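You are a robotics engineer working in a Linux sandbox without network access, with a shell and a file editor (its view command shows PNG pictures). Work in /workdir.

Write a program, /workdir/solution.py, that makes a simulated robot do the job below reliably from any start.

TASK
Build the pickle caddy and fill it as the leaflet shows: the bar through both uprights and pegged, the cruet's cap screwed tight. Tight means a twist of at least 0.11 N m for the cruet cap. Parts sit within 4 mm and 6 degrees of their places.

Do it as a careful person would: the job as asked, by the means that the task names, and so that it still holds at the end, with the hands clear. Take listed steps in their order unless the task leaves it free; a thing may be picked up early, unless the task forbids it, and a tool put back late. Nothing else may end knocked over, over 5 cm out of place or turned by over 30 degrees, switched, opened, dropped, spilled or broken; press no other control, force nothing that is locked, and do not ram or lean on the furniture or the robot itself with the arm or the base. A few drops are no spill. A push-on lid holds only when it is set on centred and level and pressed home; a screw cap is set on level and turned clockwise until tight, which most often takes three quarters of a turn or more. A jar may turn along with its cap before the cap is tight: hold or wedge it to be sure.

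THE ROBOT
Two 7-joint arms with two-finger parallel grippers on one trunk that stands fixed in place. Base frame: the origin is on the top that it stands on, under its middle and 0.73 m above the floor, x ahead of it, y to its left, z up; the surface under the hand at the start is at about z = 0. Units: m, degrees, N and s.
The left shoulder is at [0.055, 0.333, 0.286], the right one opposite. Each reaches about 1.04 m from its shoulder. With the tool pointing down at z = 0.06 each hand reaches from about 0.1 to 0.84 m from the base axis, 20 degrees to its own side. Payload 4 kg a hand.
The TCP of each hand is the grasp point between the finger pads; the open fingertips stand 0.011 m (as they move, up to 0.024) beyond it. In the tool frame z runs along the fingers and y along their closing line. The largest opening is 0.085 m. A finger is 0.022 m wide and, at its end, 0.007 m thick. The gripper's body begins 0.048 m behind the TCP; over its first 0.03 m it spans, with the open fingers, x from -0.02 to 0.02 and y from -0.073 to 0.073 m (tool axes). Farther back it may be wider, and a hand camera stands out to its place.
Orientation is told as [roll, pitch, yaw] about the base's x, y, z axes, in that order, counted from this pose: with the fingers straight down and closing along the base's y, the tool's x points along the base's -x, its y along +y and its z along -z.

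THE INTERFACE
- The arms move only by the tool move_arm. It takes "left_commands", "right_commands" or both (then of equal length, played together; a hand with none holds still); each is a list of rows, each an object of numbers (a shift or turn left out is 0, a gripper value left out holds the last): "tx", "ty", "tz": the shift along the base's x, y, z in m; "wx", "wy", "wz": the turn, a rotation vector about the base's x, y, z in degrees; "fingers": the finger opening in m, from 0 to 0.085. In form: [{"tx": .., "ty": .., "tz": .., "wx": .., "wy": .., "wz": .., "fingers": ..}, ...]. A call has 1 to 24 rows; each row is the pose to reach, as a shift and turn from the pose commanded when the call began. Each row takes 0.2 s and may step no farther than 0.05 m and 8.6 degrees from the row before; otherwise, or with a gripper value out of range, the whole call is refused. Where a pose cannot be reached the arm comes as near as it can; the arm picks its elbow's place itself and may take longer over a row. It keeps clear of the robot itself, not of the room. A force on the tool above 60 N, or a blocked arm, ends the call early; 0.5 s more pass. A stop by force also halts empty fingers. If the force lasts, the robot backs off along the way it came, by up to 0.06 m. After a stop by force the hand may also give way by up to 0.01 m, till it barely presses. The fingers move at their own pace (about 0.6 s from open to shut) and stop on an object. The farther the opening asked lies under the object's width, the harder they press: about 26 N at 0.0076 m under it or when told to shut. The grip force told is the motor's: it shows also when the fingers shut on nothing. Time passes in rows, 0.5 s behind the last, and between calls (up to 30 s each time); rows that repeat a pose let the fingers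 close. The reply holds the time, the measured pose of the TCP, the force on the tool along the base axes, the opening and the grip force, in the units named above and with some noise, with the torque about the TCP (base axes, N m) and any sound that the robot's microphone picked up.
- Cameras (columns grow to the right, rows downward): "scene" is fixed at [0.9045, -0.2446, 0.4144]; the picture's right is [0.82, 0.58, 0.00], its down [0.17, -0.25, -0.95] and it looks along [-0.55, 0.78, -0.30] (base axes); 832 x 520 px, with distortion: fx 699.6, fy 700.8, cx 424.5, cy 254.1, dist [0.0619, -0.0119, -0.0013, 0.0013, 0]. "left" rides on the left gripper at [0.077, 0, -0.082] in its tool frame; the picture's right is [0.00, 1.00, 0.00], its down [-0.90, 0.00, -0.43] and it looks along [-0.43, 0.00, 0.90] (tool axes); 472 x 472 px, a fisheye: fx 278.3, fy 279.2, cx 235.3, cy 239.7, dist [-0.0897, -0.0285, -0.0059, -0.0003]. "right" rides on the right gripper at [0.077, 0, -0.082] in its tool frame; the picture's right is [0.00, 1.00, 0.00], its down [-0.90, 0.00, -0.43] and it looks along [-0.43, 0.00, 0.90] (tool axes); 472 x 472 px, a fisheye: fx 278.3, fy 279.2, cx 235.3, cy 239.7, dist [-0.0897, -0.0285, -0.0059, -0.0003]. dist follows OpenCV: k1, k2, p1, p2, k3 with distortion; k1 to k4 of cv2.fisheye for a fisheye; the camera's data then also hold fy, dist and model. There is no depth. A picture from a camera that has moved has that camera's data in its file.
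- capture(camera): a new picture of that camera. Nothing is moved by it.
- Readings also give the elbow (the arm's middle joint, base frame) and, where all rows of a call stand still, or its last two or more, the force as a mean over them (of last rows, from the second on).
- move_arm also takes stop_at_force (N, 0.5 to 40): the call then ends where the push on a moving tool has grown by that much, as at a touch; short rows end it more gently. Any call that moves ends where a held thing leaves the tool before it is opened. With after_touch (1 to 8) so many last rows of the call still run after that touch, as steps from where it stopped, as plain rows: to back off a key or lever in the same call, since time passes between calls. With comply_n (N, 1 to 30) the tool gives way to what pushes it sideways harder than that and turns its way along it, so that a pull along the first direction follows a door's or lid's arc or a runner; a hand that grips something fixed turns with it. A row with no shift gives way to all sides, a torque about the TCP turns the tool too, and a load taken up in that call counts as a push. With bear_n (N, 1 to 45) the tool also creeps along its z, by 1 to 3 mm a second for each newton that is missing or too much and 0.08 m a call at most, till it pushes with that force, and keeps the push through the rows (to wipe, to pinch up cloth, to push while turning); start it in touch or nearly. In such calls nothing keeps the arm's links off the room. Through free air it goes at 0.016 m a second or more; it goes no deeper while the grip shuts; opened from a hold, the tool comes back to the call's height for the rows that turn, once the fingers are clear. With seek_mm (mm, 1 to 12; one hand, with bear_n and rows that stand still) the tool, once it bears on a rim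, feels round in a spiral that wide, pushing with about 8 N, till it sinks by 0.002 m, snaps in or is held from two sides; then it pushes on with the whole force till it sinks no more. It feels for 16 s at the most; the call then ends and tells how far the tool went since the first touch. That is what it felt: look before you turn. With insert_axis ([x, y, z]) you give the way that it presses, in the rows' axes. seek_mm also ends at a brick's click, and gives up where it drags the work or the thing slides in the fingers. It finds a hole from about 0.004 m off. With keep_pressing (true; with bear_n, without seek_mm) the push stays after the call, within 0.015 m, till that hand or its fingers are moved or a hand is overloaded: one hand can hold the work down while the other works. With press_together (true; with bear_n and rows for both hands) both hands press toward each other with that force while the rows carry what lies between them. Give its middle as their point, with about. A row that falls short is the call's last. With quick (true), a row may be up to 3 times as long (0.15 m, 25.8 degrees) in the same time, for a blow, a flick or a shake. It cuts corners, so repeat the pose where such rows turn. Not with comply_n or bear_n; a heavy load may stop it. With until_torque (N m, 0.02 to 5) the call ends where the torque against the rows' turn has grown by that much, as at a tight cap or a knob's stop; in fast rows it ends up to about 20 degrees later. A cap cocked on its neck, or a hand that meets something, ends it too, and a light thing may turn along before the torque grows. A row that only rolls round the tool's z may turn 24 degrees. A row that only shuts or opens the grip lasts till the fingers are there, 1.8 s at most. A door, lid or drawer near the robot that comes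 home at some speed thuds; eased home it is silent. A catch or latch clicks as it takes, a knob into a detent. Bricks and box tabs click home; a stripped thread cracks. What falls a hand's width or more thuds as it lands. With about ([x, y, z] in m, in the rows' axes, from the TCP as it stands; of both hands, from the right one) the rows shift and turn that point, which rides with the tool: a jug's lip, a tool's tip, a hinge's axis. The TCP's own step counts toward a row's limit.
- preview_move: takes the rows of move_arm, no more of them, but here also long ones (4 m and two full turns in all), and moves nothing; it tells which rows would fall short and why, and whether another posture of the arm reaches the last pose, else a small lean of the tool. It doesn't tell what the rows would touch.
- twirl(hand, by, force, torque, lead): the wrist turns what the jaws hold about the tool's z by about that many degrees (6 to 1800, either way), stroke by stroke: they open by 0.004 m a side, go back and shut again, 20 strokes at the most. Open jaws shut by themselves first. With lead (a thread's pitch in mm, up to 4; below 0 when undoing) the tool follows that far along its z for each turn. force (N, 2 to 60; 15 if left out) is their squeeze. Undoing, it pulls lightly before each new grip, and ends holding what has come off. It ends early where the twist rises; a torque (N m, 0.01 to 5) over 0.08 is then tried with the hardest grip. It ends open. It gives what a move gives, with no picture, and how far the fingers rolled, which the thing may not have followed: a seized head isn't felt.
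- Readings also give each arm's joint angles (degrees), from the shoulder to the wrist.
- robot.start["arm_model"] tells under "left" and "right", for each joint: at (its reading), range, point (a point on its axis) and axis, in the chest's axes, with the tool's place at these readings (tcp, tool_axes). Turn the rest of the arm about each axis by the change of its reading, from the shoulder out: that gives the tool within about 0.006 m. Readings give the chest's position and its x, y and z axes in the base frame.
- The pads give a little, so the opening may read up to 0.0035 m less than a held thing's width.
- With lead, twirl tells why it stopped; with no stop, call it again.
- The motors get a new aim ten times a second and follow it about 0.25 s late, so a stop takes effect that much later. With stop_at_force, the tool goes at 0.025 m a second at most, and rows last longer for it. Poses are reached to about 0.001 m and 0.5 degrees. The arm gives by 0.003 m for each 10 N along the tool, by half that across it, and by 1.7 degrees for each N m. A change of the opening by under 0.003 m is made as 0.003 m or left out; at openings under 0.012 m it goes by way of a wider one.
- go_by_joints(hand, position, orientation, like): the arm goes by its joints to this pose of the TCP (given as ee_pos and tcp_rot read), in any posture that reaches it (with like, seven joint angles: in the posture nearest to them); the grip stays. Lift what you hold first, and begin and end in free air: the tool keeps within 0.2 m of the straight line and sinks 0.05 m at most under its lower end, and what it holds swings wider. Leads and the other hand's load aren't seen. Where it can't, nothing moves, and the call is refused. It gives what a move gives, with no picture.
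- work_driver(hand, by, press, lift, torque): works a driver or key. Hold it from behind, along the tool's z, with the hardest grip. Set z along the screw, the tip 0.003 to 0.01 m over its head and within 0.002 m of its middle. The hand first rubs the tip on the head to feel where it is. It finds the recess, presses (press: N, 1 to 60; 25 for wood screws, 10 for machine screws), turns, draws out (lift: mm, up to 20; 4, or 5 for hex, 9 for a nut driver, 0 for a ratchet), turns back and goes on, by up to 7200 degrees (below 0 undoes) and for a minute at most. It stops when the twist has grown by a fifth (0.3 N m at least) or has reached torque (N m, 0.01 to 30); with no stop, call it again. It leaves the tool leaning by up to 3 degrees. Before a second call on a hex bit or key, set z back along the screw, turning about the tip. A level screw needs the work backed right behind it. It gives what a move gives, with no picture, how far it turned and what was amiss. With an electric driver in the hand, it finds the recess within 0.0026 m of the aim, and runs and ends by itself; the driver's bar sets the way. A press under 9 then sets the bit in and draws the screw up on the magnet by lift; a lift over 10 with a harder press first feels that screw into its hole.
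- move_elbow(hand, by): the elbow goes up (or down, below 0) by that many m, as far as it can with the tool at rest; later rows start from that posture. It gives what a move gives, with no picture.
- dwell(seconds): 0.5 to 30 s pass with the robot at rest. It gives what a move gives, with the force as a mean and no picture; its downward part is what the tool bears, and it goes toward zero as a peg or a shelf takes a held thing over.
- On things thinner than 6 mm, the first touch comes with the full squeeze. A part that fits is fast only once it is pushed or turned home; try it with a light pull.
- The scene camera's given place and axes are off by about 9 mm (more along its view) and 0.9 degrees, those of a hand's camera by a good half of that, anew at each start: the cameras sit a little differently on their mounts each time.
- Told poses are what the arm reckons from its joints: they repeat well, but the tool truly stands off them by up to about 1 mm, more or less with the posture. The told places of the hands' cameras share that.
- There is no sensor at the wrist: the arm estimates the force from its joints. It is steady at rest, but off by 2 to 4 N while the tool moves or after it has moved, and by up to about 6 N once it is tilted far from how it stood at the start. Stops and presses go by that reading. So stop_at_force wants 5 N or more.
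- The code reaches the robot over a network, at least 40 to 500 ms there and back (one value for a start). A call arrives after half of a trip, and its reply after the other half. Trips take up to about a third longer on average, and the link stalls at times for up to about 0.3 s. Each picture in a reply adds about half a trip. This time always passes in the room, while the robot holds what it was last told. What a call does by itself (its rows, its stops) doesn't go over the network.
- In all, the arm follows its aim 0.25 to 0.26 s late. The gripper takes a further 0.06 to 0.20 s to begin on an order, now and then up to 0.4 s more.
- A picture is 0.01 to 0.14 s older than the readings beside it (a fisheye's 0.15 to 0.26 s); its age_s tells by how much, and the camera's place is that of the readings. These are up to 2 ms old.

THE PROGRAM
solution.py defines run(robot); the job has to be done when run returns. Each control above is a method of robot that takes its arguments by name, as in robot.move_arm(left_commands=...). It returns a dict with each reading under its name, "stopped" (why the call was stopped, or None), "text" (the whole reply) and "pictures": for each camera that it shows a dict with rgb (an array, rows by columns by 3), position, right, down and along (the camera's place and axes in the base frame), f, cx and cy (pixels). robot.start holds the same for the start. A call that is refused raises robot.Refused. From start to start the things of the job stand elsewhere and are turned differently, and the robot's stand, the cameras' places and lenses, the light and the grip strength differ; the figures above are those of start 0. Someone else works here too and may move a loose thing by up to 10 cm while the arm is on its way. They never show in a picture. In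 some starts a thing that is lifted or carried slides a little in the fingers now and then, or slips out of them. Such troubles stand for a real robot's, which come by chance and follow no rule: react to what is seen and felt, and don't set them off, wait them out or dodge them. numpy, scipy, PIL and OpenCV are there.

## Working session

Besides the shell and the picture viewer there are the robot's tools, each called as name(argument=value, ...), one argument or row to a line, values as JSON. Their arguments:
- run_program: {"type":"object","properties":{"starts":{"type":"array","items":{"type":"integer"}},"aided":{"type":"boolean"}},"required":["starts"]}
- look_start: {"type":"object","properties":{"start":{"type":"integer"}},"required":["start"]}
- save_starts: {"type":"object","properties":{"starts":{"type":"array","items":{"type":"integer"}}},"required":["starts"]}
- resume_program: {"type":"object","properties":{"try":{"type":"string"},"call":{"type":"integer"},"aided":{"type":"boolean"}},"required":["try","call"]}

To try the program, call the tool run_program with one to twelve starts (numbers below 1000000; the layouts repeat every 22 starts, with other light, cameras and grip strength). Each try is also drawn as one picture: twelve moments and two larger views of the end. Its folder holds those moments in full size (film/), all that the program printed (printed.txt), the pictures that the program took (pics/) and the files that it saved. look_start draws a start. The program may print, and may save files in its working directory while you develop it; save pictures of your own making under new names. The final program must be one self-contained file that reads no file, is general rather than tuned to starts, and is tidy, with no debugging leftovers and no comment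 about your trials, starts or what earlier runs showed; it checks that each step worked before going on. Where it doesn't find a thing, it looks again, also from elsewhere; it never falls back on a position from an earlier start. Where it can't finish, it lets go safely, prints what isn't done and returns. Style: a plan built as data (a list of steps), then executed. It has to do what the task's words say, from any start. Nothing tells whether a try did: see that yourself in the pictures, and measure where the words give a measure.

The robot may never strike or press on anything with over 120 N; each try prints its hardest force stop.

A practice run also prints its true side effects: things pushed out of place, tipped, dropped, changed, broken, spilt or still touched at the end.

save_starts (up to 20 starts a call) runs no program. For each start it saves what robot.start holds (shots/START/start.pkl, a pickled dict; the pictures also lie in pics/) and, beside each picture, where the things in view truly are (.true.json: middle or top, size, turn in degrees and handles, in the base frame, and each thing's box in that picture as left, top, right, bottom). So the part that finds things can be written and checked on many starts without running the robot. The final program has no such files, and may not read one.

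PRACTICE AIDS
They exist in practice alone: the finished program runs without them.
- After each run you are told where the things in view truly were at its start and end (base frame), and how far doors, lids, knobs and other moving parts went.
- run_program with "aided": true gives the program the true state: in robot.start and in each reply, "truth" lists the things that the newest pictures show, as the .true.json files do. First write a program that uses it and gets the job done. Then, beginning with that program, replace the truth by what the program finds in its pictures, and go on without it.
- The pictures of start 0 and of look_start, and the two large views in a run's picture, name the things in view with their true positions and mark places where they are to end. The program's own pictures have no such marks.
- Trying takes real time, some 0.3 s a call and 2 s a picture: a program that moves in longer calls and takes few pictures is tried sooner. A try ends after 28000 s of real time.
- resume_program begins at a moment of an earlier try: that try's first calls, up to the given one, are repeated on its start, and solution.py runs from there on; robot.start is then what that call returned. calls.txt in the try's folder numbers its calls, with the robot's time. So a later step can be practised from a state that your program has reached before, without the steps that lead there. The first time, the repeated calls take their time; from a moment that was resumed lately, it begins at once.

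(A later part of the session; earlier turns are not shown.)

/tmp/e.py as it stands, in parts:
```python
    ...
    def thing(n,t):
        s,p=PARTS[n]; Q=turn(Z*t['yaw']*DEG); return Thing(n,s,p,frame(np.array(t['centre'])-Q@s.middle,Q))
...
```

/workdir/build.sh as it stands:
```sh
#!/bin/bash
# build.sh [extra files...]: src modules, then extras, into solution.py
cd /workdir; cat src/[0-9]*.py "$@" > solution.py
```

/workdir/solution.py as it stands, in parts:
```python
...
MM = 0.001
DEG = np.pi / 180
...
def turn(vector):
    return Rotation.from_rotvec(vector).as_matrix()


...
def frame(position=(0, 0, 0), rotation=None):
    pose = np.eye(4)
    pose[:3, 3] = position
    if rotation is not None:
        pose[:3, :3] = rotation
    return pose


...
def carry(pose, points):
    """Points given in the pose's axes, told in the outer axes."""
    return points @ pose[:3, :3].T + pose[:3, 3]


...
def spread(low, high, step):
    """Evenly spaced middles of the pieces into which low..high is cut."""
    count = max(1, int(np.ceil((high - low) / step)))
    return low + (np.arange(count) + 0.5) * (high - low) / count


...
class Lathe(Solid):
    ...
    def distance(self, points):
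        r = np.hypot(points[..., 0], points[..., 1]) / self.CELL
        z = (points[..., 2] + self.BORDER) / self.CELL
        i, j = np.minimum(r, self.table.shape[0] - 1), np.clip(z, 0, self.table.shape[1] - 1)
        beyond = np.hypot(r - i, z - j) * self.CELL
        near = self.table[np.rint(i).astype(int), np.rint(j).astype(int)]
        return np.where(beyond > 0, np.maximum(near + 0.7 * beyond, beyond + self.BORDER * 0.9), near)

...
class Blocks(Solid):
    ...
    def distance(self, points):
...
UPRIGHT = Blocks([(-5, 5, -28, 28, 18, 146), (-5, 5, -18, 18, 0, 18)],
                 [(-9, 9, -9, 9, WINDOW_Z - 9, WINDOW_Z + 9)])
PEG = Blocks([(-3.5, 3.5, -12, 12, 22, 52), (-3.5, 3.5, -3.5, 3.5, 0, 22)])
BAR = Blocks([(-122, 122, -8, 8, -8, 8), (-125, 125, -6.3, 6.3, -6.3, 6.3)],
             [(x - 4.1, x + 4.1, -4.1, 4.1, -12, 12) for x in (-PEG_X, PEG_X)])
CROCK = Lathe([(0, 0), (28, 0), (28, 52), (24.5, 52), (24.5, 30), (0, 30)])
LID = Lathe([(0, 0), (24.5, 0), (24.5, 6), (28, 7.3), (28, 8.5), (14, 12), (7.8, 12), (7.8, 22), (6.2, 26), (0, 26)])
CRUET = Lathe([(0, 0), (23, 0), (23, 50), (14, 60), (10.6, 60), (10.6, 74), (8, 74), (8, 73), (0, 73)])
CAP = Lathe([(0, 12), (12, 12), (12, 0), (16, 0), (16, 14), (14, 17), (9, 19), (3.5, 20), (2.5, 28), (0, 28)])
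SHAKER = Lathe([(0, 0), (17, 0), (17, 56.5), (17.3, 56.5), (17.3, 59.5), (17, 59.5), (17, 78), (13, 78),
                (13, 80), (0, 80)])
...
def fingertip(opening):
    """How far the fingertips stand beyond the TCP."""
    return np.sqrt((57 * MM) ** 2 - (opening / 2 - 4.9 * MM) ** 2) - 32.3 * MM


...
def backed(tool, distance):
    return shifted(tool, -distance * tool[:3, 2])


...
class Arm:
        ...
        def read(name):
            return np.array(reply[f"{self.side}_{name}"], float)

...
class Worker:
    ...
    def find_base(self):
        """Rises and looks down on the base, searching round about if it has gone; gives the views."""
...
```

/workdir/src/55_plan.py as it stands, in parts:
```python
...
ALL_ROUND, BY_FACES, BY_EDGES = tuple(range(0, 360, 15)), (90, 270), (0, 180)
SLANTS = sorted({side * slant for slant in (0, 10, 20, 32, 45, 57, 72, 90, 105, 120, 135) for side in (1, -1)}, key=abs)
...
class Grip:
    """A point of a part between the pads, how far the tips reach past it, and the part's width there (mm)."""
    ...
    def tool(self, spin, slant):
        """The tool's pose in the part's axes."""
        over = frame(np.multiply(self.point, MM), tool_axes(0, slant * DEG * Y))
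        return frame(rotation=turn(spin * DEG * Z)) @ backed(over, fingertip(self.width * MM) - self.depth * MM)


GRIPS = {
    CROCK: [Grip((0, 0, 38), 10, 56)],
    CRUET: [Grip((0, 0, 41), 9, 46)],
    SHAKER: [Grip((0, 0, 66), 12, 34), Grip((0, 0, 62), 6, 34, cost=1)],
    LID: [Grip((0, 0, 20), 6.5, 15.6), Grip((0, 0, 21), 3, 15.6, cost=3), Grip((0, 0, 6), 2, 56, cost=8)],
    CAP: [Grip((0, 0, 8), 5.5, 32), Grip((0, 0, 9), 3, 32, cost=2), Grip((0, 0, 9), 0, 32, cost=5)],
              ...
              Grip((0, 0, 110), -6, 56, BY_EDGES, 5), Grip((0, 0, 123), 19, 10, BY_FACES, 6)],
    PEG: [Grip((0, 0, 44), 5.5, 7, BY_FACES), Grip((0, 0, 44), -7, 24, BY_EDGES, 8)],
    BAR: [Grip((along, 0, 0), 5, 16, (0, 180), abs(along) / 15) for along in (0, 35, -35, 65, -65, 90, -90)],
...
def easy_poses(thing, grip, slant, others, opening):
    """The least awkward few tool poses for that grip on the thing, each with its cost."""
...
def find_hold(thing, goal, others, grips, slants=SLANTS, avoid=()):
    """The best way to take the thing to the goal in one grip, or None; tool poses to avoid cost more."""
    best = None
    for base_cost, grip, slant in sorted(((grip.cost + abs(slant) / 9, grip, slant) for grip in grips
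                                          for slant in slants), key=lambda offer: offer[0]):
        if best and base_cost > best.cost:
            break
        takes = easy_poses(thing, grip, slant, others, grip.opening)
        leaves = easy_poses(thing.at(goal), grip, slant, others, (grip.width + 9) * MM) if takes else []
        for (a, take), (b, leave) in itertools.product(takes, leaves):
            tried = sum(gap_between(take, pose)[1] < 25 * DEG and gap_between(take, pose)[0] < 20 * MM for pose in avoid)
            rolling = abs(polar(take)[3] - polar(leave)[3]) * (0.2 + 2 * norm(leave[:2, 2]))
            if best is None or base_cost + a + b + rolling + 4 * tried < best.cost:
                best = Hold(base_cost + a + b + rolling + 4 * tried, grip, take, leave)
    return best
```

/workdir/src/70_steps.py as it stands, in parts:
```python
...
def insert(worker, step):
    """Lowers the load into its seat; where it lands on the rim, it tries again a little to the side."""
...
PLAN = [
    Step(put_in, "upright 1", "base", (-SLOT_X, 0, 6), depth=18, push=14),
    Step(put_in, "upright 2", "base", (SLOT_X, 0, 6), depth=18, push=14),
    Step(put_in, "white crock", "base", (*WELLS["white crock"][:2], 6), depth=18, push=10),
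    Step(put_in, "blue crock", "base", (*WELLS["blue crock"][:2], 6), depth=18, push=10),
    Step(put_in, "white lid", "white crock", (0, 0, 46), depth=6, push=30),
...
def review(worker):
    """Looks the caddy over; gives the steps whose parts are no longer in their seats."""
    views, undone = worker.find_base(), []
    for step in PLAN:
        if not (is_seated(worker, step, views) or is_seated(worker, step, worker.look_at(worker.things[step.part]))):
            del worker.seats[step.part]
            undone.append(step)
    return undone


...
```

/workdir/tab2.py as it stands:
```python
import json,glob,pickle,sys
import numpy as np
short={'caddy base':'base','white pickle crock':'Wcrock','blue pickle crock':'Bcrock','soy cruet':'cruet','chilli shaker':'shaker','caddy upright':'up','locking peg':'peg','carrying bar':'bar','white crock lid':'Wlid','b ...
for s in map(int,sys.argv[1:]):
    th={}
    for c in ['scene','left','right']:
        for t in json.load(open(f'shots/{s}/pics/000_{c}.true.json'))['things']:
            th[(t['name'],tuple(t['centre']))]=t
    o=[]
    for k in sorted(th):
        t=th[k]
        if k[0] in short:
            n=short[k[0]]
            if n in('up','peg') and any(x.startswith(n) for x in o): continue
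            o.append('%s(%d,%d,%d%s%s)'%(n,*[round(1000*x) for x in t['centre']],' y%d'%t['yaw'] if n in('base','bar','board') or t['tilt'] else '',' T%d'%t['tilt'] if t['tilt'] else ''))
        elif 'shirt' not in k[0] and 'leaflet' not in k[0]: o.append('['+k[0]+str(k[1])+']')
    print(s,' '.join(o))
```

```bash
cd /workdir && python3 - <<'E'
import re
p='src/55_plan.py'; s=open(p).read()
s=s.replace('''        return frame(rotation=turn(spin * DEG * Z)) @ backed(over, fingertip(self.width * MM) - self.depth * MM)
''','''        return frame(rotation=turn(spin * DEG * Z)) @ backed(over, fingertip(self.width * MM) - self.depth * MM)

    def bite(self, solid, slant):
        """The area (square mm) over which a pad bears on the part."""
        pad = np.array(list(itertools.product(spread(-11, 11, 1), [self.width / 2 - 1.5], spread(-38, 0, 1))))
        points = carry(self.tool(self.spins[0], slant), pad * MM + fingertip(self.width * MM) * Z)
        return np.sum(solid.distance(points) < 0)
''')
s=s.replace('''    PEG: [Grip((0, 0, 44), 5.5, 7, BY_FACES), Grip((0, 0, 44), -7, 24, BY_EDGES, 8)],''',
'''    PEG: [Grip((0, 0, 44), 5.5, 7, BY_FACES), Grip((0, 0, 45), 5.5, 24, BY_EDGES, 3),
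          Grip((0, 0, 40), 2, 24, BY_EDGES, 6), Grip((0, 0, 44), -7, 24, BY_EDGES, 8)],''')
open(p,'w').write(s)
p='src/70_steps.py'; s=open(p).read()
s=s.replace('''    """Looks the caddy over; gives the steps whose parts are no longer in their seats."""
    views, undone = worker.find_base(), []
    for step in PLAN:
''','''    """Looks the caddy over; gives the steps whose parts have left their seats. A part vouches for what it sits on."""
    views, undone, vouched = worker.find_base(), [], {step.on for step in PLAN}
    for step in (step for step in PLAN if step.part not in vouched):
''')
open(p,'w').write(s)
E
./build.sh && python3 - <<'E'
import sys; sys.path.insert(0,'/workdir')
from solution import *
N={CROCK:'crock',CRUET:'cruet',SHAKER:'shaker',LID:'lid',CAP:'cap',UPRIGHT:'upr',PEG:'peg',BAR:'bar'}
sl=[s for s in SLANTS if s>=0]; print(sl)
for so,gs in GRIPS.items():
    for g in gs[:4]: print(N[so],g.point,g.depth,g.width,[int(g.bite(so,s)) for s in sl])
E
```

```text
[0, 10, 20, 32, 45, 57, 72, 90, 105, 120, 135]
crock (0, 0, 38) 10 56 [432, 415, 413, 407, 403, 391, 392, 396, 386, 404, 458]
cruet (0, 0, 41) 9 46 [306, 302, 306, 315, 326, 318, 326, 338, 335, 350, 403]
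shaker (0, 0, 66) 12 34 [342, 328, 335, 338, 332, 325, 312, 314, 308, 327, 367]
shaker (0, 0, 62) 6 34 [314, 301, 301, 300, 297, 287, 281, 289, 282, 291, 321]
lid (0, 0, 20) 6.5 15.6 [108, 104, 112, 119, 133, 137, 152, 188, 289, 369, 412]
lid (0, 0, 21) 3 15.6 [62, 60, 61, 65, 70, 81, 98, 141, 244, 339, 390]
lid (0, 0, 6) 2 56 [36, 32, 33, 30, 28, 25, 25, 22, 19, 20, 20]
cap (0, 0, 8) 5.5 32 [158, 169, 176, 176, 172, 180, 186, 186, 189, 185, 175]
cap (0, 0, 9) 3 32 [114, 123, 124, 131, 143, 142, 143, 141, 155, 164, 165]
cap (0, 0, 9) 0 32 [78, 84, 83, 85, 89, 88, 95, 93, 104, 112, 118]
upr (0, 0, 125) 20 56 [380, 387, 401, 374, 330, 262, 228, 220, 228, 254, 330]
upr (0, 0, 110) 0 56 [360, 361, 303, 207, 165, 131, 114, 110, 114, 127, 165]
upr (0, 0, 110) -6 56 [300, 300, 239, 137, 78, 39, 12, 0, 8, 33, 78]
upr (0, 0, 123) 19 10 [512, 512, 518, 521, 536, 529, 529, 530, 528, 529, 536]
peg (0, 0, 44) 5.5 7 [308, 299, 299, 299, 299, 308, 313, 323, 361, 404, 464]
peg (0, 0, 45) 5.5 24 [72, 88, 90, 96, 105, 114, 125, 126, 129, 137, 156]
peg (0, 0, 40) 2 24 [84, 98, 98, 100, 92, 108, 120, 132, 120, 117, 117]
peg (0, 0, 44) -7 24 [6, 6, 5, 2, 1, 0, 0, 0, 0, 10, 36]
bar (0, 0, 0) 5 16 [286, 289, 298, 311, 353, 418, 539, 608, 559, 443, 353]
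bar (35, 0, 0) 5 16 [286, 289, 298, 311, 353, 418, 539, 608, 559, 443, 353]
bar (-35, 0, 0) 5 16 [286, 289, 298, 311, 353, 418, 539, 608, 559, 443, 353]
bar (65, 0, 0) 5 16 [286, 289, 298, 311, 353, 418, 539, 608, 559, 443, 353]
```

```bash
cd /workdir && python3 - <<'E'
p='src/55_plan.py'; s=open(p).read()
s=s.replace("Grip((0, 0, 44), -7, 24, BY_EDGES, 8)]","Grip((0, 0, 27), -7.3, 24, BY_EDGES, 8)]")
s=s.replace('''        takes = easy_poses(thing, grip, slant, others, grip.opening)
''','''        takes = easy_poses(thing, grip, slant, others, grip.opening) if grip.bite(thing.solid, slant) > 15 else []
''')
open(p,'w').write(s)
E
./build.sh && python3 - <<'E'
import sys; sys.path.insert(0,'/workdir')
from solution import *
sl=[s for s in SLANTS if s>=0]; print(sl)
for g in GRIPS[PEG]: print(g.point,g.depth,g.width,[int(g.bite(PEG,s)) for s in sl])
E
./build.sh dev/trace.py; python3 tab2.py 2 5 3 8 1 12 2>/dev/null | cut -c1-220 | head -30
```

```text
[0, 10, 20, 32, 45, 57, 72, 90, 105, 120, 135]
(0, 0, 44) 5.5 7 [308, 299, 299, 299, 299, 308, 313, 323, 361, 404, 464]
(0, 0, 45) 5.5 24 [72, 88, 90, 96, 105, 114, 125, 126, 129, 137, 156]
(0, 0, 40) 2 24 [84, 98, 98, 100, 92, 108, 120, 132, 120, 117, 117]
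(0, 0, 27) -7.3 24 [108, 123, 120, 86, 36, 12, 0, 0, 0, 0, 0]
2 board(279,690,15 y91) Blid(99,1003,19 y-22 T16) Bcrock(276,832,38) base(381,657,24 y95) up(345,892,85) bar(169,687,20 y91) shaker(411,902,52) cap(167,476,26) peg(372,982,38) leaf(-5,694,133) cruet(266,400,49) Wlid(385,
5 Blid(266,892,25) Bcrock(379,1023,34 y104 T25) base(430,686,24 y87) up(440,450,85) bar(246,674,20 y104) shaker(351,913,52) cap(236,428,26) peg(470,360,38) leaf(91,626,133) cruet(346,266,37) Wlid(260,313,25) Wcrock(541,4
3 board(320,600,15 y90) Blid(195,840,25) Bcrock(275,785,38) base(358,597,24 y3) up(390,400,85) bar(210,600,20 y90) shaker(299,719,52) cap(152,353,14) peg(420,310,38) leaf(45,675,133) cruet(368,216,37) Wlid(233,274,25) Wc
8 board(367,667,15 y90) Blid(262,967,25) Bcrock(321,826,38) base(445,618,24 y-10) up(436,867,85) bar(257,667,20 y90) shaker(478,753,52) cap(236,445,26) peg(466,957,38) leaf(94,634,133) cruet(354,395,49) Wlid(439,291,20 y
1 Blid(232,976,25) Bcrock(309,855,38) base(361,687,24 y80) up(405,901,85) bar(225,700,20 y90) shaker(224,1123,17 y-2 T90) cap(207,512,26) peg(434,991,38) leaf(59,643,133) cruet(316,275,23 y179 T90) Wlid(430,332,22 y49 T2
12 board(359,651,15 y90) Blid(201,926,23 y174 T32) Bcrock(302,821,38) base(452,703,24 y-104) up(428,851,85) bar(249,650,20 y90) shaker(215,999,52) cap(153,344,12 y-27 T133) peg(458,941,38) cruet(483,213,23 y1 T90) Wlid(3
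```

run_program(
  starts=[0,1,2,3,4,5,6,7,8,9,12,13],
  aided=true,
)

```text
start 0: the program ran to its end; ended at 1070 s after 627 calls; force stops 0; side effects: none; picture: runs/023_start0/film.png
truly, at the start (base frame, m): caddy base middle [0.35, 0.693, 0.024], turned 86.0 degrees; white pickle crock middle [0.337, 0.479, 0.038], turned -11.0 degrees; blue pickle crock middle [0.362, 0.98, 0.038], turned 179.0 degrees; soy cruet middle [0.479, 0.212, 0.023], turned -10.0 degrees; chilli shaker middle [0.514, 0.738, 0.052], turned 63.0 degrees; caddy upright middle [0.44, 0.45, 0.085], turned 90.0 degrees; locking peg middle [0.47, 0.36, 0.038], turned 90.0 degrees; caddy upright middle [0.44, 0.85, 0.085], turned 90.0 degrees; locking peg middle [0.47, 0.94, 0.038], turned 90.0 degrees; carrying bar middle [0.228, 0.587, 0.02], turned 95.0 degrees; white crock lid middle [0.285, 0.317, 0.025], turned 106.0 degrees; blue crock lid middle [0.274, 0.875, 0.025], turned 106.0 degrees; cruet cap middle [0.249, 0.386, 0.026], turned 41.0 degrees; pickle caddy leaflet middle [0.089, 0.653, 0.133], turned 91.0 degrees; teal t-shirt middle [0.328, -0.09, 0.022], its own corners (two of the hem, then the upper outer ends) [[0.379, -0.067, 0.003], [0.324, -0.096, 0.002], [0.296, -0.028, 0.001], [0.372, -0.205, 0.002]], the middle of its top edge [0.283, -0.125, 0.002], 22% lying open; black board middle [0.37, 0.65, 0.015], turned 90.0 degrees
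truly, at the end (base frame, m): caddy base middle [0.35, 0.694, 0.024], turned 86.0 degrees; white pickle crock middle [0.383, 0.656, 0.044], turned -3.0 degrees; blue pickle crock middle [0.388, 0.728, 0.044], turned 166.0 degrees; soy cruet middle [0.312, 0.66, 0.055], turned -43.0 degrees; chilli shaker middle [0.316, 0.732, 0.058], turned 72.0 degrees; caddy upright middle [0.356, 0.783, 0.091], turned 86.0 degrees; locking peg middle [0.356, 0.792, 0.154], turned 86.0 degrees; caddy upright middle [0.344, 0.606, 0.091], turned 86.0 degrees; locking peg middle [0.344, 0.595, 0.154], turned 87.0 degrees; carrying bar middle [0.35, 0.693, 0.142], turned 86.0 degrees; white crock lid middle [0.383, 0.656, 0.077], turned 142.0 degrees; blue crock lid middle [0.387, 0.727, 0.077], turned 104.0 degrees; cruet cap middle [0.312, 0.66, 0.094], turned -54.0 degrees; black board middle [0.37, 0.65, 0.015], turned 90.0 degrees; teal t-shirt middle [0.328, -0.09, 0.022], its own corners (two of the hem, then the upper outer ends) [[0.379, -0.067, 0.003], [0.324, -0.096, 0.002], [0.296, -0.028, 0.001], [0.372, -0.205, 0.002]], the middle of its top edge [0.283, -0.125, 0.002], 22% lying open; folded yellow t-shirt middle [0.385, -0.395, 0.031], turned 91.0 degrees
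bar: the bar does not come to the middle
the caddy is built and filled

start 1: the program ran to its end; ended at 848 s after 573 calls; force stops 0; side effects: none; picture: runs/023_start1/film.png
truly, at the start (base frame, m): caddy base middle [0.361, 0.687, 0.024], turned 80.0 degrees; white pickle crock middle [0.312, 0.487, 0.038], turned 96.0 degrees; blue pickle crock middle [0.309, 0.855, 0.038], turned 66.0 degrees; soy cruet middle [0.316, 0.275, 0.023], turned 179.0 degrees; chilli shaker middle [0.224, 1.123, 0.017], turned -2.0 degrees; caddy upright middle [0.406, 0.501, 0.085], turned 90.0 degrees; locking peg middle [0.436, 0.411, 0.038], turned 90.0 degrees; caddy upright middle [0.405, 0.901, 0.085], turned 90.0 degrees; locking peg middle [0.434, 0.991, 0.038], turned 90.0 degrees; carrying bar middle [0.225, 0.7, 0.02], turned 90.0 degrees; white crock lid middle [0.43, 0.332, 0.022], turned 49.0 degrees; blue crock lid middle [0.232, 0.976, 0.025], turned 117.0 degrees; cruet cap middle [0.207, 0.512, 0.026], turned 81.0 degrees; pickle caddy leaflet middle [0.059, 0.643, 0.133], turned 92.0 degrees; teal t-shirt middle [0.278, -0.04, 0.022], its own corners (two of the hem, then the upper outer ends) [[0.329, -0.017, 0.003], [0.274, -0.046, 0.002], [0.246, 0.022, 0.001], [0.322, -0.155, 0.002]], the middle of its top edge [0.233, -0.075, 0.002], 22% lying open; lunch jar leaflet middle [-0.177, 0.48, 0.133], turned 90.0 degrees
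truly, at the end (base frame, m): caddy base middle [0.362, 0.688, 0.024], turned 80.0 degrees; white pickle crock middle [0.391, 0.647, 0.044], turned 111.0 degrees; blue pickle crock middle [0.403, 0.719, 0.044], turned 55.0 degrees; soy cruet middle [0.32, 0.658, 0.055], turned -137.0 degrees; chilli shaker middle [0.333, 0.731, 0.058], turned 89.0 degrees; caddy upright middle [0.347, 0.601, 0.091], turned 80.0 degrees; locking peg middle [0.436, 0.411, 0.038], turned 90.0 degrees; caddy upright middle [0.377, 0.775, 0.091], turned 80.0 degrees; locking peg middle [0.434, 0.991, 0.038], turned 90.0 degrees; carrying bar middle [0.253, 0.642, 0.02], turned 91.0 degrees; white crock lid middle [0.39, 0.647, 0.077], turned 124.0 degrees; blue crock lid middle [0.403, 0.719, 0.077], turned 85.0 degrees; cruet cap middle [0.32, 0.658, 0.094], turned -27.0 degrees; pickle caddy leaflet middle [0.047, 0.642, 0.133], turned 95.0 degrees; black board middle [0.335, 0.7, 0.015], turned 90.0 degrees; folded yellow t-shirt middle [0.335, -0.345, 0.031], turned 91.0 degrees
bar: the hand met something on its way to the bar
bar: the bar cannot be reached
bar: the bar cannot be reached
bar: the bar cannot be reached
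bar: the bar cannot be reached
not done: bar, peg 1, peg 2

start 2: the program ran to its end; ended at 380 s after 260 calls; force stops 0; side effects: none; picture: runs/023_start2/film.png
truly, at the start (base frame, m): caddy base middle [0.381, 0.657, 0.024], turned 95.0 degrees; white pickle crock middle [0.239, 0.504, 0.038], turned 91.0 degrees; blue pickle crock middle [0.276, 0.832, 0.038], turned -172.0 degrees; soy cruet middle [0.266, 0.4, 0.049], turned 88.0 degrees; chilli shaker middle [0.411, 0.902, 0.052], turned -34.0 degrees; caddy upright middle [0.354, 0.492, 0.085], turned 91.0 degrees; locking peg middle [0.386, 0.402, 0.038], turned 91.0 degrees; caddy upright middle [0.345, 0.892, 0.085], turned 91.0 degrees; locking peg middle [0.372, 0.982, 0.038], turned 91.0 degrees; carrying bar middle [0.169, 0.687, 0.02], turned 91.0 degrees; white crock lid middle [0.385, 0.321, 0.021], turned 113.0 degrees; blue crock lid middle [0.099, 1.003, 0.019], turned -22.0 degrees; cruet cap middle [0.167, 0.476, 0.026], turned -95.0 degrees; pickle caddy leaflet middle [-0.005, 0.694, 0.133], turned 91.0 degrees; teal t-shirt middle [0.228, -0.04, 0.022], its own corners (two of the hem, then the upper outer ends) [[0.279, -0.017, 0.003], [0.224, -0.046, 0.002], [0.196, 0.022, 0.001], [0.272, -0.155, 0.002]], the middle of its top edge [0.183, -0.075, 0.002], 22% lying open; black board middle [0.279, 0.69, 0.015], turned 91.0 degrees
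truly, at the end (base frame, m): caddy base middle [0.381, 0.657, 0.024], turned 95.0 degrees; white pickle crock middle [0.239, 0.504, 0.038], turned 91.0 degrees; blue pickle crock middle [0.276, 0.832, 0.038], turned -172.0 degrees; soy cruet middle [0.266, 0.4, 0.049], turned 88.0 degrees; chilli shaker middle [0.411, 0.902, 0.052], turned -34.0 degrees; caddy upright middle [0.354, 0.492, 0.085], turned 91.0 degrees; locking peg middle [0.386, 0.402, 0.038], turned 91.0 degrees; caddy upright middle [0.386, 0.624, 0.041], turned -3.0 degrees; carrying bar middle [0.169, 0.687, 0.02], turned 91.0 degrees; white crock lid middle [0.385, 0.321, 0.021], turned 113.0 degrees; blue crock lid middle [0.099, 1.003, 0.019], turned -22.0 degrees; cruet cap middle [0.167, 0.476, 0.026], turned -95.0 degrees; pickle caddy leaflet middle [-0.005, 0.694, 0.133], turned 91.0 degrees; folded yellow t-shirt middle [0.285, -0.345, 0.031], turned 91.0 degrees; hand mill leaflet middle [-0.227, 0.92, 0.133], turned 90.0 degrees; folded yellow t-shirt middle [0.275, -0.349, 0.01], turned 89.0 degrees
upright 1: the upright 1 does not sit in its seat
upright 1: the upright 1 is not to be seen
upright 1: the upright 1 is not to be seen
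upright 1: the upright 1 is not to be seen
upright 1: the upright 1 is not to be seen
not done: upright 1, upright 2, white crock, blue crock, white lid, blue lid, cruet, cap, shaker, bar, peg 1, peg 2

start 3: the program ran to its end; ended at 604 s after 303 calls; force stops 0; side effects: none; picture: runs/023_start3/film.png
truly, at the start (base frame, m): caddy base middle [0.358, 0.597, 0.024], turned 3.0 degrees; white pickle crock middle [0.483, 0.415, 0.035], turned -168.0 degrees; blue pickle crock middle [0.275, 0.785, 0.038], turned 90.0 degrees; soy cruet middle [0.368, 0.216, 0.037], turned 124.0 degrees; chilli shaker middle [0.299, 0.719, 0.052], turned 33.0 degrees; caddy upright middle [0.39, 0.4, 0.085], turned 90.0 degrees; locking peg middle [0.42, 0.31, 0.038], turned 90.0 degrees; caddy upright middle [0.39, 0.8, 0.085], turned 90.0 degrees; locking peg middle [0.42, 0.89, 0.038], turned 90.0 degrees; carrying bar middle [0.21, 0.6, 0.02], turned 90.0 degrees; white crock lid middle [0.233, 0.274, 0.025], turned 94.0 degrees; blue crock lid middle [0.195, 0.84, 0.025], turned 79.0 degrees; cruet cap middle [0.152, 0.353, 0.014], turned 93.0 degrees; pickle caddy leaflet middle [0.045, 0.675, 0.133], turned 90.0 degrees; black board middle [0.32, 0.6, 0.015], turned 90.0 degrees; teal t-shirt middle [0.278, -0.14, 0.022], its own corners (two of the hem, then the upper outer ends) [[0.329, -0.117, 0.003], [0.274, -0.146, 0.002], [0.246, -0.078, 0.001], [0.322, -0.255, 0.002]], the middle of its top edge [0.233, -0.175, 0.002], 22% lying open
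truly, at the end (base frame, m): caddy base middle [0.359, 0.597, 0.024], turned 3.0 degrees; white pickle crock middle [0.326, 0.56, 0.044], turned -116.0 degrees; blue pickle crock middle [0.397, 0.565, 0.044], turned 29.0 degrees; soy cruet middle [0.322, 0.632, 0.055], turned 179.0 degrees; chilli shaker middle [0.299, 0.719, 0.052], turned 33.0 degrees; caddy upright middle [0.448, 0.602, 0.091], turned 3.0 degrees; locking peg middle [0.42, 0.31, 0.038], turned 90.0 degrees; caddy upright middle [0.271, 0.592, 0.091], turned 3.0 degrees; locking peg middle [0.42, 0.89, 0.038], turned 90.0 degrees; carrying bar middle [0.21, 0.6, 0.02], turned 90.0 degrees; white crock lid middle [0.326, 0.561, 0.077], turned 175.0 degrees; blue crock lid middle [0.398, 0.565, 0.077], turned 45.0 degrees; cruet cap middle [0.152, 0.353, 0.014], turned 93.0 degrees; teal t-shirt middle [0.278, -0.14, 0.022], its own corners (two of the hem, then the upper outer ends) [[0.329, -0.117, 0.003], [0.274, -0.146, 0.002], [0.246, -0.078, 0.001], [0.322, -0.255, 0.002]], the middle of its top edge [0.233, -0.175, 0.002], 22% lying open; black board middle [0.32, 0.6, 0.015], turned 90.0 degrees; folded yellow t-shirt middle [0.335, -0.445, 0.031], turned 91.0 degrees
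cap: the cap is no longer where it was
cap: the cap cannot be reached
cap: the cap is no longer where it was
cap: the hand met something on its way to the cap
cap: the cap cannot be reached
not done: cap, shaker, bar, peg 1, peg 2

start 4: the program ran to its end; ended at 1069 s after 703 calls; force stops 0; side effects: none; picture: runs/023_start4/film.png
truly, at the start (base frame, m): caddy base middle [0.466, 0.584, 0.024], turned 99.0 degrees; white pickle crock middle [0.325, 0.465, 0.038], turned 90.0 degrees; blue pickle crock middle [0.31, 0.873, 0.038], turned 101.0 degrees; soy cruet middle [0.352, 0.265, 0.037], turned 88.0 degrees; chilli shaker middle [0.304, 0.942, 0.052], turned 21.0 degrees; caddy upright middle [0.44, 0.45, 0.085], turned 90.0 degrees; locking peg middle [0.47, 0.36, 0.038], turned 90.0 degrees; caddy upright middle [0.44, 0.85, 0.085], turned 90.0 degrees; locking peg middle [0.47, 0.94, 0.038], turned 90.0 degrees; carrying bar middle [0.26, 0.65, 0.02], turned 90.0 degrees; white crock lid middle [0.311, 0.341, 0.025], turned 8.0 degrees; blue crock lid middle [0.196, 0.964, 0.019], turned -42.0 degrees; cruet cap middle [0.205, 0.335, 0.02], turned 98.0 degrees; pickle caddy leaflet middle [0.104, 0.661, 0.133], turned 91.0 degrees; teal t-shirt middle [0.328, -0.09, 0.022], its own corners (two of the hem, then the upper outer ends) [[0.379, -0.067, 0.003], [0.324, -0.096, 0.002], [0.296, -0.028, 0.001], [0.372, -0.205, 0.002]], the middle of its top edge [0.283, -0.125, 0.002], 22% lying open; black board middle [0.37, 0.65, 0.015], turned 90.0 degrees
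truly, at the end (base frame, m): caddy base middle [0.466, 0.585, 0.024], turned 99.0 degrees; white pickle crock middle [0.507, 0.555, 0.044], turned 78.0 degrees; blue pickle crock middle [0.496, 0.627, 0.044], turned 97.0 degrees; soy cruet middle [0.437, 0.543, 0.055], turned -177.0 degrees; chilli shaker middle [0.426, 0.616, 0.058], turned -23.0 degrees; caddy upright middle [0.454, 0.673, 0.091], turned 98.0 degrees; locking peg middle [0.452, 0.682, 0.154], turned 99.0 degrees; caddy upright middle [0.48, 0.497, 0.091], turned 99.0 degrees; locking peg middle [0.481, 0.486, 0.154], turned 98.0 degrees; carrying bar middle [0.466, 0.584, 0.142], turned 98.0 degrees; white crock lid middle [0.507, 0.554, 0.077], turned 21.0 degrees; blue crock lid middle [0.496, 0.627, 0.077], turned -46.0 degrees; cruet cap middle [0.437, 0.543, 0.094], turned -101.0 degrees; black board middle [0.37, 0.65, 0.015], turned 90.0 degrees; teal t-shirt middle [0.328, -0.09, 0.022], its own corners (two of the hem, then the upper outer ends) [[0.379, -0.067, 0.003], [0.324, -0.096, 0.002], [0.296, -0.028, 0.001], [0.372, -0.205, 0.002]], the middle of its top edge [0.283, -0.125, 0.002], 22% lying open; folded yellow t-shirt middle [0.385, -0.395, 0.031], turned 91.0 degrees
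white crock: the white crock is no longer where it was
the caddy is built and filled

start 5: the program ran to its end; ended at 795 s after 487 calls; force stops 0; side effects: none; picture: runs/023_start5/film.png
truly, at the start (base frame, m): caddy base middle [0.43, 0.686, 0.024], turned 87.0 degrees; white pickle crock middle [0.541, 0.471, 0.033], turned -96.0 degrees; blue pickle crock middle [0.379, 1.023, 0.034], turned 104.0 degrees; soy cruet middle [0.346, 0.266, 0.037], turned -144.0 degrees; chilli shaker middle [0.351, 0.913, 0.052], turned -130.0 degrees; caddy upright middle [0.44, 0.45, 0.085], turned 90.0 degrees; locking peg middle [0.47, 0.36, 0.038], turned 90.0 degrees; caddy upright middle [0.44, 0.85, 0.085], turned 90.0 degrees; locking peg middle [0.47, 0.94, 0.038], turned 90.0 degrees; carrying bar middle [0.246, 0.674, 0.02], turned 104.0 degrees; white crock lid middle [0.26, 0.313, 0.025], turned -88.0 degrees; blue crock lid middle [0.266, 0.892, 0.025], turned -61.0 degrees; cruet cap middle [0.236, 0.428, 0.026], turned -158.0 degrees; teal t-shirt middle [0.328, -0.09, 0.022], its own corners (two of the hem, then the upper outer ends) [[0.379, -0.067, 0.003], [0.324, -0.096, 0.002], [0.296, -0.028, 0.001], [0.372, -0.205, 0.002]], the middle of its top edge [0.283, -0.125, 0.002], 22% lying open; pickle caddy leaflet middle [0.091, 0.626, 0.133], turned 91.0 degrees; hand mill leaflet middle [-0.127, 0.87, 0.133], turned 90.0 degrees
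truly, at the end (base frame, m): caddy base middle [0.43, 0.687, 0.024], turned 87.0 degrees; white pickle crock middle [0.464, 0.649, 0.044], turned -85.0 degrees; blue pickle crock middle [0.468, 0.722, 0.044], turned 20.0 degrees; soy cruet middle [0.392, 0.652, 0.055], turned 172.0 degrees; chilli shaker middle [0.397, 0.725, 0.058], turned -141.0 degrees; caddy upright middle [0.436, 0.775, 0.091], turned 87.0 degrees; locking peg middle [0.47, 0.36, 0.038], turned 90.0 degrees; caddy upright middle [0.425, 0.599, 0.091], turned 87.0 degrees; locking peg middle [0.47, 0.94, 0.038], turned 90.0 degrees; carrying bar middle [0.246, 0.674, 0.02], turned 104.0 degrees; white crock lid middle [0.463, 0.649, 0.077], turned -60.0 degrees; blue crock lid middle [0.468, 0.722, 0.077], turned -52.0 degrees; cruet cap middle [0.392, 0.652, 0.094], turned 72.0 degrees; pickle caddy leaflet middle [0.091, 0.626, 0.133], turned 91.0 degrees; black board middle [0.37, 0.65, 0.015], turned 90.0 degrees; teal t-shirt middle [0.328, -0.09, 0.022], its own corners (two of the hem, then the upper outer ends) [[0.379, -0.067, 0.003], [0.324, -0.096, 0.002], [0.296, -0.028, 0.001], [0.372, -0.205, 0.002]], the middle of its top edge [0.283, -0.125, 0.002], 22% lying open
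bar: the bar cannot be reached
bar: the bar cannot be reached
bar: the bar cannot be reached
bar: the bar cannot be reached
bar: the bar cannot be reached
not done: bar, peg 1, peg 2

start 6: the program ran to its end; ended at 832 s after 498 calls; force stops 0; side effects: none; picture: runs/023_start6/film.png
truly, at the start (base frame, m): caddy base middle [0.406, 0.684, 0.024], turned 1.0 degrees; white pickle crock middle [0.355, 0.441, 0.038], turned 5.0 degrees; blue pickle crock middle [0.33, 0.852, 0.038], turned -83.0 degrees; soy cruet middle [0.402, 0.306, 0.049], turned -98.0 degrees; chilli shaker middle [0.4, 1.076, 0.017], turned 3.0 degrees; caddy upright middle [0.445, 0.449, 0.085], turned 91.0 degrees; locking peg middle [0.477, 0.359, 0.038], turned 91.0 degrees; caddy upright middle [0.439, 0.848, 0.085], turned 91.0 degrees; locking peg middle [0.467, 0.939, 0.038], turned 91.0 degrees; carrying bar middle [0.272, 0.565, 0.02], turned -88.0 degrees; white crock lid middle [0.306, 0.267, 0.019], turned 141.0 degrees; blue crock lid middle [0.192, 0.964, 0.019], turned 62.0 degrees; cruet cap middle [0.212, 0.388, 0.02], turned 99.0 degrees; teal t-shirt middle [0.328, -0.09, 0.022], its own corners (two of the hem, then the upper outer ends) [[0.379, -0.067, 0.003], [0.324, -0.096, 0.002], [0.296, -0.028, 0.001], [0.372, -0.205, 0.002]], the middle of its top edge [0.283, -0.125, 0.002], 22% lying open; black board middle [0.372, 0.647, 0.015], turned 91.0 degrees; pickle caddy leaflet middle [0.102, 0.649, 0.133], turned 91.0 degrees
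truly, at the end (base frame, m): caddy base middle [0.408, 0.685, 0.024], turned 1.0 degrees; white pickle crock middle [0.373, 0.651, 0.044], turned -4.0 degrees; blue pickle crock middle [0.445, 0.651, 0.044], turned -135.0 degrees; soy cruet middle [0.371, 0.72, 0.055], turned -134.0 degrees; chilli shaker middle [0.444, 0.721, 0.058], turned -26.0 degrees; caddy upright middle [0.496, 0.686, 0.091], turned 1.0 degrees; locking peg middle [0.477, 0.359, 0.038], turned 91.0 degrees; caddy upright middle [0.32, 0.684, 0.091], turned 1.0 degrees; locking peg middle [0.467, 0.939, 0.038], turned 91.0 degrees; carrying bar middle [0.272, 0.565, 0.02], turned -88.0 degrees; white crock lid middle [0.372, 0.651, 0.077], turned -171.0 degrees; blue crock lid middle [0.445, 0.651, 0.077], turned 11.0 degrees; cruet cap middle [0.371, 0.72, 0.094], turned -169.0 degrees; pickle caddy leaflet middle [0.102, 0.649, 0.133], turned 91.0 degrees; black board middle [0.372, 0.647, 0.015], turned 91.0 degrees; teal t-shirt middle [0.328, -0.09, 0.022], its own corners (two of the hem, then the upper outer ends) [[0.379, -0.067, 0.003], [0.324, -0.096, 0.002], [0.296, -0.028, 0.001], [0.372, -0.205, 0.002]], the middle of its top edge [0.283, -0.125, 0.002], 22% lying open
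bar: the bar cannot be reached
bar: the bar cannot be reached
bar: the bar cannot be reached
bar: the bar cannot be reached
bar: the bar cannot be reached
not done: bar, peg 1, peg 2

start 7: the program ran to its end; ended at 647 s after 284 calls; force stops 0; side effects: none; picture: runs/023_start7/film.png
truly, at the start (base frame, m): caddy base middle [0.363, 0.609, 0.024], turned -95.0 degrees; white pickle crock middle [0.253, 0.405, 0.038], turned -65.0 degrees; blue pickle crock middle [0.492, 0.935, 0.033], turned -23.0 degrees; soy cruet middle [0.294, 0.21, 0.037], turned -93.0 degrees; chilli shaker middle [0.302, 0.898, 0.052], turned 142.0 degrees; caddy upright middle [0.39, 0.4, 0.085], turned 90.0 degrees; locking peg middle [0.42, 0.31, 0.038], turned 90.0 degrees; caddy upright middle [0.39, 0.8, 0.085], turned 90.0 degrees; locking peg middle [0.42, 0.89, 0.038], turned 90.0 degrees; carrying bar middle [0.218, 0.691, 0.02], turned -89.0 degrees; white crock lid middle [0.305, 0.284, 0.025], turned -93.0 degrees; blue crock lid middle [0.198, 0.863, 0.025], turned -175.0 degrees; cruet cap middle [0.151, 0.297, 0.014], turned -119.0 degrees; pickle caddy leaflet middle [0.046, 0.649, 0.133], turned 89.0 degrees; teal t-shirt middle [0.278, -0.14, 0.022], its own corners (two of the hem, then the upper outer ends) [[0.329, -0.117, 0.003], [0.274, -0.146, 0.002], [0.246, -0.078, 0.001], [0.322, -0.255, 0.002]], the middle of its top edge [0.233, -0.175, 0.002], 22% lying open; black board middle [0.32, 0.6, 0.015], turned 90.0 degrees
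truly, at the end (base frame, m): caddy base middle [0.364, 0.609, 0.024], turned -95.0 degrees; white pickle crock middle [0.332, 0.648, 0.044], turned -153.0 degrees; blue pickle crock middle [0.326, 0.577, 0.044], turned 44.0 degrees; soy cruet middle [0.404, 0.642, 0.055], turned -89.0 degrees; chilli shaker middle [0.302, 0.898, 0.052], turned 142.0 degrees; caddy upright middle [0.356, 0.521, 0.091], turned 85.0 degrees; locking peg middle [0.42, 0.31, 0.038], turned 90.0 degrees; caddy upright middle [0.372, 0.697, 0.091], turned 84.0 degrees; locking peg middle [0.42, 0.89, 0.038], turned 90.0 degrees; carrying bar middle [0.218, 0.691, 0.02], turned -89.0 degrees; white crock lid middle [0.333, 0.648, 0.077], turned -29.0 degrees; blue crock lid middle [0.327, 0.578, 0.077], turned 166.0 degrees; cruet cap middle [0.151, 0.297, 0.014], turned -119.0 degrees; teal t-shirt middle [0.278, -0.14, 0.022], its own corners (two of the hem, then the upper outer ends) [[0.329, -0.117, 0.003], [0.274, -0.146, 0.002], [0.246, -0.078, 0.001], [0.322, -0.255, 0.002]], the middle of its top edge [0.233, -0.175, 0.002], 22% lying open; folded yellow t-shirt middle [0.335, -0.445, 0.031], turned 91.0 degrees; folded yellow t-shirt middle [0.325, -0.449, 0.01], turned 89.0 degrees
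cap: the cap cannot be reached
cap: the cap cannot be reached
cap: the cap cannot be reached
cap: the cap cannot be reached
cap: the cap cannot be reached
not done: cap, shaker, bar, peg 1, peg 2

start 8: the program ran to its end; ended at 1163 s after 836 calls; force stops 0; side effects: caddy peg1 on the floor; picture: runs/023_start8/film.png
truly, at the start (base frame, m): caddy base middle [0.445, 0.618, 0.024], turned -10.0 degrees; white pickle crock middle [0.323, 0.482, 0.038], turned 90.0 degrees; blue pickle crock middle [0.321, 0.826, 0.038], turned -56.0 degrees; soy cruet middle [0.354, 0.395, 0.049], turned 3.0 degrees; chilli shaker middle [0.478, 0.753, 0.052], turned -178.0 degrees; caddy upright middle [0.438, 0.467, 0.085], turned 90.0 degrees; locking peg middle [0.468, 0.377, 0.038], turned 90.0 degrees; caddy upright middle [0.436, 0.867, 0.085], turned 90.0 degrees; locking peg middle [0.466, 0.957, 0.038], turned 90.0 degrees; carrying bar middle [0.257, 0.667, 0.02], turned 90.0 degrees; white crock lid middle [0.439, 0.291, 0.02], turned 26.0 degrees; blue crock lid middle [0.262, 0.967, 0.025], turned -76.0 degrees; cruet cap middle [0.236, 0.445, 0.026], turned 40.0 degrees; pickle caddy leaflet middle [0.094, 0.634, 0.133], turned 92.0 degrees; teal t-shirt middle [0.328, -0.09, 0.022], its own corners (two of the hem, then the upper outer ends) [[0.379, -0.067, 0.003], [0.324, -0.096, 0.002], [0.296, -0.028, 0.001], [0.372, -0.205, 0.002]], the middle of its top edge [0.283, -0.125, 0.002], 22% lying open; black board middle [0.367, 0.667, 0.015], turned 90.0 degrees
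truly, at the end (base frame, m): caddy base middle [0.411, 0.627, 0.024], turned -9.0 degrees; white pickle crock middle [0.37, 0.598, 0.044], turned 54.0 degrees; blue pickle crock middle [0.442, 0.587, 0.044], turned -111.0 degrees; soy cruet middle [0.381, 0.668, 0.055], turned -33.0 degrees; chilli shaker middle [0.453, 0.656, 0.058], turned 133.0 degrees; caddy upright middle [0.501, 0.612, 0.091], turned -9.0 degrees; locking peg middle [0.468, 0.378, 0.038], turned 90.0 degrees; caddy upright middle [0.335, 0.639, 0.103], turned -9.0 degrees; carrying bar middle [0.453, 0.62, 0.145], turned 171.0 degrees; white crock lid middle [0.37, 0.597, 0.077], turned 69.0 degrees; blue crock lid middle [0.443, 0.586, 0.077], turned -112.0 degrees; cruet cap middle [0.381, 0.668, 0.094], turned 1.0 degrees; black board middle [0.367, 0.667, 0.015], turned 90.0 degrees; teal t-shirt middle [0.328, -0.09, 0.022], its own corners (two of the hem, then the upper outer ends) [[0.379, -0.067, 0.003], [0.324, -0.096, 0.002], [0.296, -0.028, 0.001], [0.372, -0.205, 0.002]], the middle of its top edge [0.283, -0.125, 0.002], 22% lying open; folded yellow t-shirt middle [0.385, -0.395, 0.031], turned 91.0 degrees; pickle caddy leaflet middle [0.094, 0.634, 0.133], turned 92.0 degrees
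bar: the bar does not come to the middle
peg 1: the peg 1 does not sit in its seat
peg 1: the peg 1 is not to be seen
peg 1: the peg 1 is not to be seen
peg 1: the peg 1 is not to be seen
peg 1: the peg 1 is not to be seen
not done: peg 1, peg 2

start 9: the program ran to its end; ended at 1013 s after 638 calls; force stops 0; side effects: none; picture: runs/023_start9/film.png
truly, at the start (base frame, m): caddy base middle [0.415, 0.665, 0.024], turned 18.0 degrees; white pickle crock middle [0.36, 0.491, 0.038], turned -62.0 degrees; blue pickle crock middle [0.325, 0.907, 0.038], turned -14.0 degrees; soy cruet middle [0.497, 0.265, 0.037], turned -95.0 degrees; chilli shaker middle [0.386, 0.975, 0.052], turned 1.0 degrees; caddy upright middle [0.44, 0.45, 0.085], turned 90.0 degrees; locking peg middle [0.47, 0.36, 0.038], turned 90.0 degrees; caddy upright middle [0.44, 0.85, 0.085], turned 90.0 degrees; locking peg middle [0.47, 0.94, 0.038], turned 90.0 degrees; carrying bar middle [0.26, 0.62, 0.02], turned -89.0 degrees; white crock lid middle [0.372, 0.352, 0.025], turned 135.0 degrees; blue crock lid middle [0.194, 0.911, 0.016], turned 26.0 degrees; cruet cap middle [0.206, 0.366, 0.02], turned -123.0 degrees; black board middle [0.37, 0.65, 0.015], turned 90.0 degrees; teal t-shirt middle [0.328, -0.09, 0.022], its own corners (two of the hem, then the upper outer ends) [[0.379, -0.067, 0.003], [0.324, -0.096, 0.002], [0.296, -0.028, 0.001], [0.372, -0.205, 0.002]], the middle of its top edge [0.283, -0.125, 0.002], 22% lying open; pickle caddy leaflet middle [0.088, 0.643, 0.133], turned 89.0 degrees
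truly, at the end (base frame, m): caddy base middle [0.415, 0.667, 0.024], turned 18.0 degrees; blue pickle crock middle [0.46, 0.644, 0.044], turned -43.0 degrees; soy cruet middle [0.369, 0.69, 0.055], turned 165.0 degrees; chilli shaker middle [0.439, 0.712, 0.058], turned -21.0 degrees; caddy upright middle [0.499, 0.694, 0.091], turned 18.0 degrees; locking peg middle [0.322, 0.637, 0.154], turned -162.0 degrees; caddy upright middle [0.331, 0.639, 0.091], turned 18.0 degrees; locking peg middle [0.51, 0.697, 0.154], turned 18.0 degrees; carrying bar middle [0.416, 0.667, 0.142], turned 18.0 degrees; white crock lid middle [0.391, 0.624, 0.077], turned -167.0 degrees; blue crock lid middle [0.46, 0.645, 0.077], turned 2.0 degrees; cruet cap middle [0.369, 0.69, 0.094], turned -149.0 degrees; black board middle [0.37, 0.65, 0.015], turned 90.0 degrees; teal t-shirt middle [0.328, -0.09, 0.022], its own corners (two of the hem, then the upper outer ends) [[0.379, -0.067, 0.003], [0.324, -0.096, 0.002], [0.296, -0.028, 0.001], [0.372, -0.205, 0.002]], the middle of its top edge [0.283, -0.125, 0.002], 22% lying open; folded yellow t-shirt middle [0.385, -0.395, 0.031], turned 91.0 degrees; folded yellow t-shirt middle [0.375, -0.399, 0.01], turned 89.0 degrees
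the caddy is built and filled

start 12: the program ran to its end; ended at 559 s after 350 calls; force stops 0; side effects: none; picture: runs/023_start12/film.png
truly, at the start (base frame, m): caddy base middle [0.452, 0.703, 0.024], turned -104.0 degrees; white pickle crock middle [0.348, 0.51, 0.038], turned 108.0 degrees; blue pickle crock middle [0.302, 0.821, 0.038], turned -84.0 degrees; soy cruet middle [0.483, 0.213, 0.023], turned 1.0 degrees; chilli shaker middle [0.215, 0.999, 0.052], turned 119.0 degrees; caddy upright middle [0.43, 0.451, 0.085], turned 90.0 degrees; locking peg middle [0.46, 0.361, 0.038], turned 90.0 degrees; caddy upright middle [0.428, 0.851, 0.085], turned 90.0 degrees; locking peg middle [0.458, 0.941, 0.038], turned 90.0 degrees; carrying bar middle [0.249, 0.65, 0.02], turned 90.0 degrees; white crock lid middle [0.324, 0.356, 0.025], turned 0.0 degrees; blue crock lid middle [0.201, 0.926, 0.023], turned 174.0 degrees; cruet cap middle [0.153, 0.344, 0.012], turned -27.0 degrees; teal t-shirt middle [0.328, -0.09, 0.022], its own corners (two of the hem, then the upper outer ends) [[0.379, -0.067, 0.003], [0.324, -0.096, 0.002], [0.296, -0.028, 0.001], [0.372, -0.205, 0.002]], the middle of its top edge [0.283, -0.125, 0.002], 22% lying open; black board middle [0.359, 0.651, 0.015], turned 90.0 degrees
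truly, at the end (base frame, m): caddy base middle [0.452, 0.703, 0.024], turned -104.0 degrees; white pickle crock middle [0.427, 0.747, 0.044], turned 141.0 degrees; blue pickle crock middle [0.41, 0.677, 0.044], turned -53.0 degrees; soy cruet middle [0.495, 0.729, 0.055], turned 75.0 degrees; chilli shaker middle [0.215, 0.999, 0.052], turned 119.0 degrees; caddy upright middle [0.431, 0.617, 0.091], turned 76.0 degrees; locking peg middle [0.46, 0.361, 0.038], turned 90.0 degrees; caddy upright middle [0.473, 0.789, 0.091], turned 76.0 degrees; locking peg middle [0.458, 0.941, 0.038], turned 90.0 degrees; carrying bar middle [0.249, 0.65, 0.02], turned 90.0 degrees; white crock lid middle [0.426, 0.747, 0.077], turned 55.0 degrees; blue crock lid middle [0.409, 0.678, 0.077], turned 131.0 degrees; cruet cap middle [0.52, 1.001, 0.016], turned -34.0 degrees; black board middle [0.359, 0.651, 0.015], turned 90.0 degrees; teal t-shirt middle [0.328, -0.09, 0.022], its own corners (two of the hem, then the upper outer ends) [[0.379, -0.067, 0.003], [0.324, -0.096, 0.002], [0.296, -0.028, 0.001], [0.372, -0.205, 0.002]], the middle of its top edge [0.283, -0.125, 0.002], 22% lying open; folded yellow t-shirt middle [0.385, -0.395, 0.031], turned 91.0 degrees
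cap: the fingers did not close on the cap as they should
cap: the fingers did not close on the cap as they should
cap: the fingers did not close on the cap as they should
cap: the fingers did not close on the cap as they should
cap: the fingers did not close on the cap as they should
not done: cap, shaker, bar, peg 1, peg 2

start 13: the program ran to its end; ended at 994 s after 589 calls; force stops 0; side effects: none; picture: runs/023_start13/film.png
truly, at the start (base frame, m): caddy base middle [0.405, 0.593, 0.024], turned -75.0 degrees; white pickle crock middle [0.469, 0.256, 0.038], turned 148.0 degrees; blue pickle crock middle [0.335, 0.935, 0.038], turned 64.0 degrees; soy cruet middle [0.248, 0.32, 0.049], turned -123.0 degrees; chilli shaker middle [0.456, 0.762, 0.052], turned -112.0 degrees; caddy upright middle [0.39, 0.4, 0.085], turned 90.0 degrees; locking peg middle [0.42, 0.31, 0.038], turned 90.0 degrees; caddy upright middle [0.39, 0.8, 0.085], turned 90.0 degrees; locking peg middle [0.42, 0.89, 0.038], turned 90.0 degrees; carrying bar middle [0.21, 0.6, 0.02], turned 90.0 degrees; white crock lid middle [0.301, 0.223, 0.02], turned -168.0 degrees; blue crock lid middle [0.136, 0.86, 0.013], turned 10.0 degrees; cruet cap middle [0.172, 0.646, 0.026], turned -93.0 degrees; folded yellow t-shirt middle [0.335, -0.445, 0.031], turned 91.0 degrees; pickle caddy leaflet middle [0.041, 0.601, 0.133], turned 91.0 degrees; folded yellow t-shirt middle [0.325, -0.449, 0.01], turned 89.0 degrees
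truly, at the end (base frame, m): caddy base middle [0.407, 0.594, 0.024], turned -75.0 degrees; white pickle crock middle [0.364, 0.62, 0.044], turned -106.0 degrees; blue pickle crock middle [0.383, 0.551, 0.044], turned -67.0 degrees; soy cruet middle [0.432, 0.638, 0.055], turned -14.0 degrees; chilli shaker middle [0.451, 0.569, 0.058], turned -137.0 degrees; caddy upright middle [0.429, 0.508, 0.091], turned 105.0 degrees; locking peg middle [0.431, 0.499, 0.154], turned 104.0 degrees; caddy upright middle [0.385, 0.681, 0.091], turned 105.0 degrees; locking peg middle [0.383, 0.691, 0.154], turned 104.0 degrees; carrying bar middle [0.407, 0.595, 0.142], turned 104.0 degrees; white crock lid middle [0.364, 0.619, 0.077], turned -103.0 degrees; blue crock lid middle [0.383, 0.55, 0.077], turned -51.0 degrees; cruet cap middle [0.432, 0.638, 0.094], turned -24.0 degrees; black board middle [0.32, 0.6, 0.015], turned 90.0 degrees; teal t-shirt middle [0.278, -0.14, 0.022], its own corners (two of the hem, then the upper outer ends) [[0.329, -0.117, 0.003], [0.274, -0.146, 0.002], [0.246, -0.078, 0.001], [0.322, -0.255, 0.002]], the middle of its top edge [0.233, -0.175, 0.002], 22% lying open; folded yellow t-shirt middle [0.335, -0.445, 0.031], turned 91.0 degrees
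the caddy is built and filled
```

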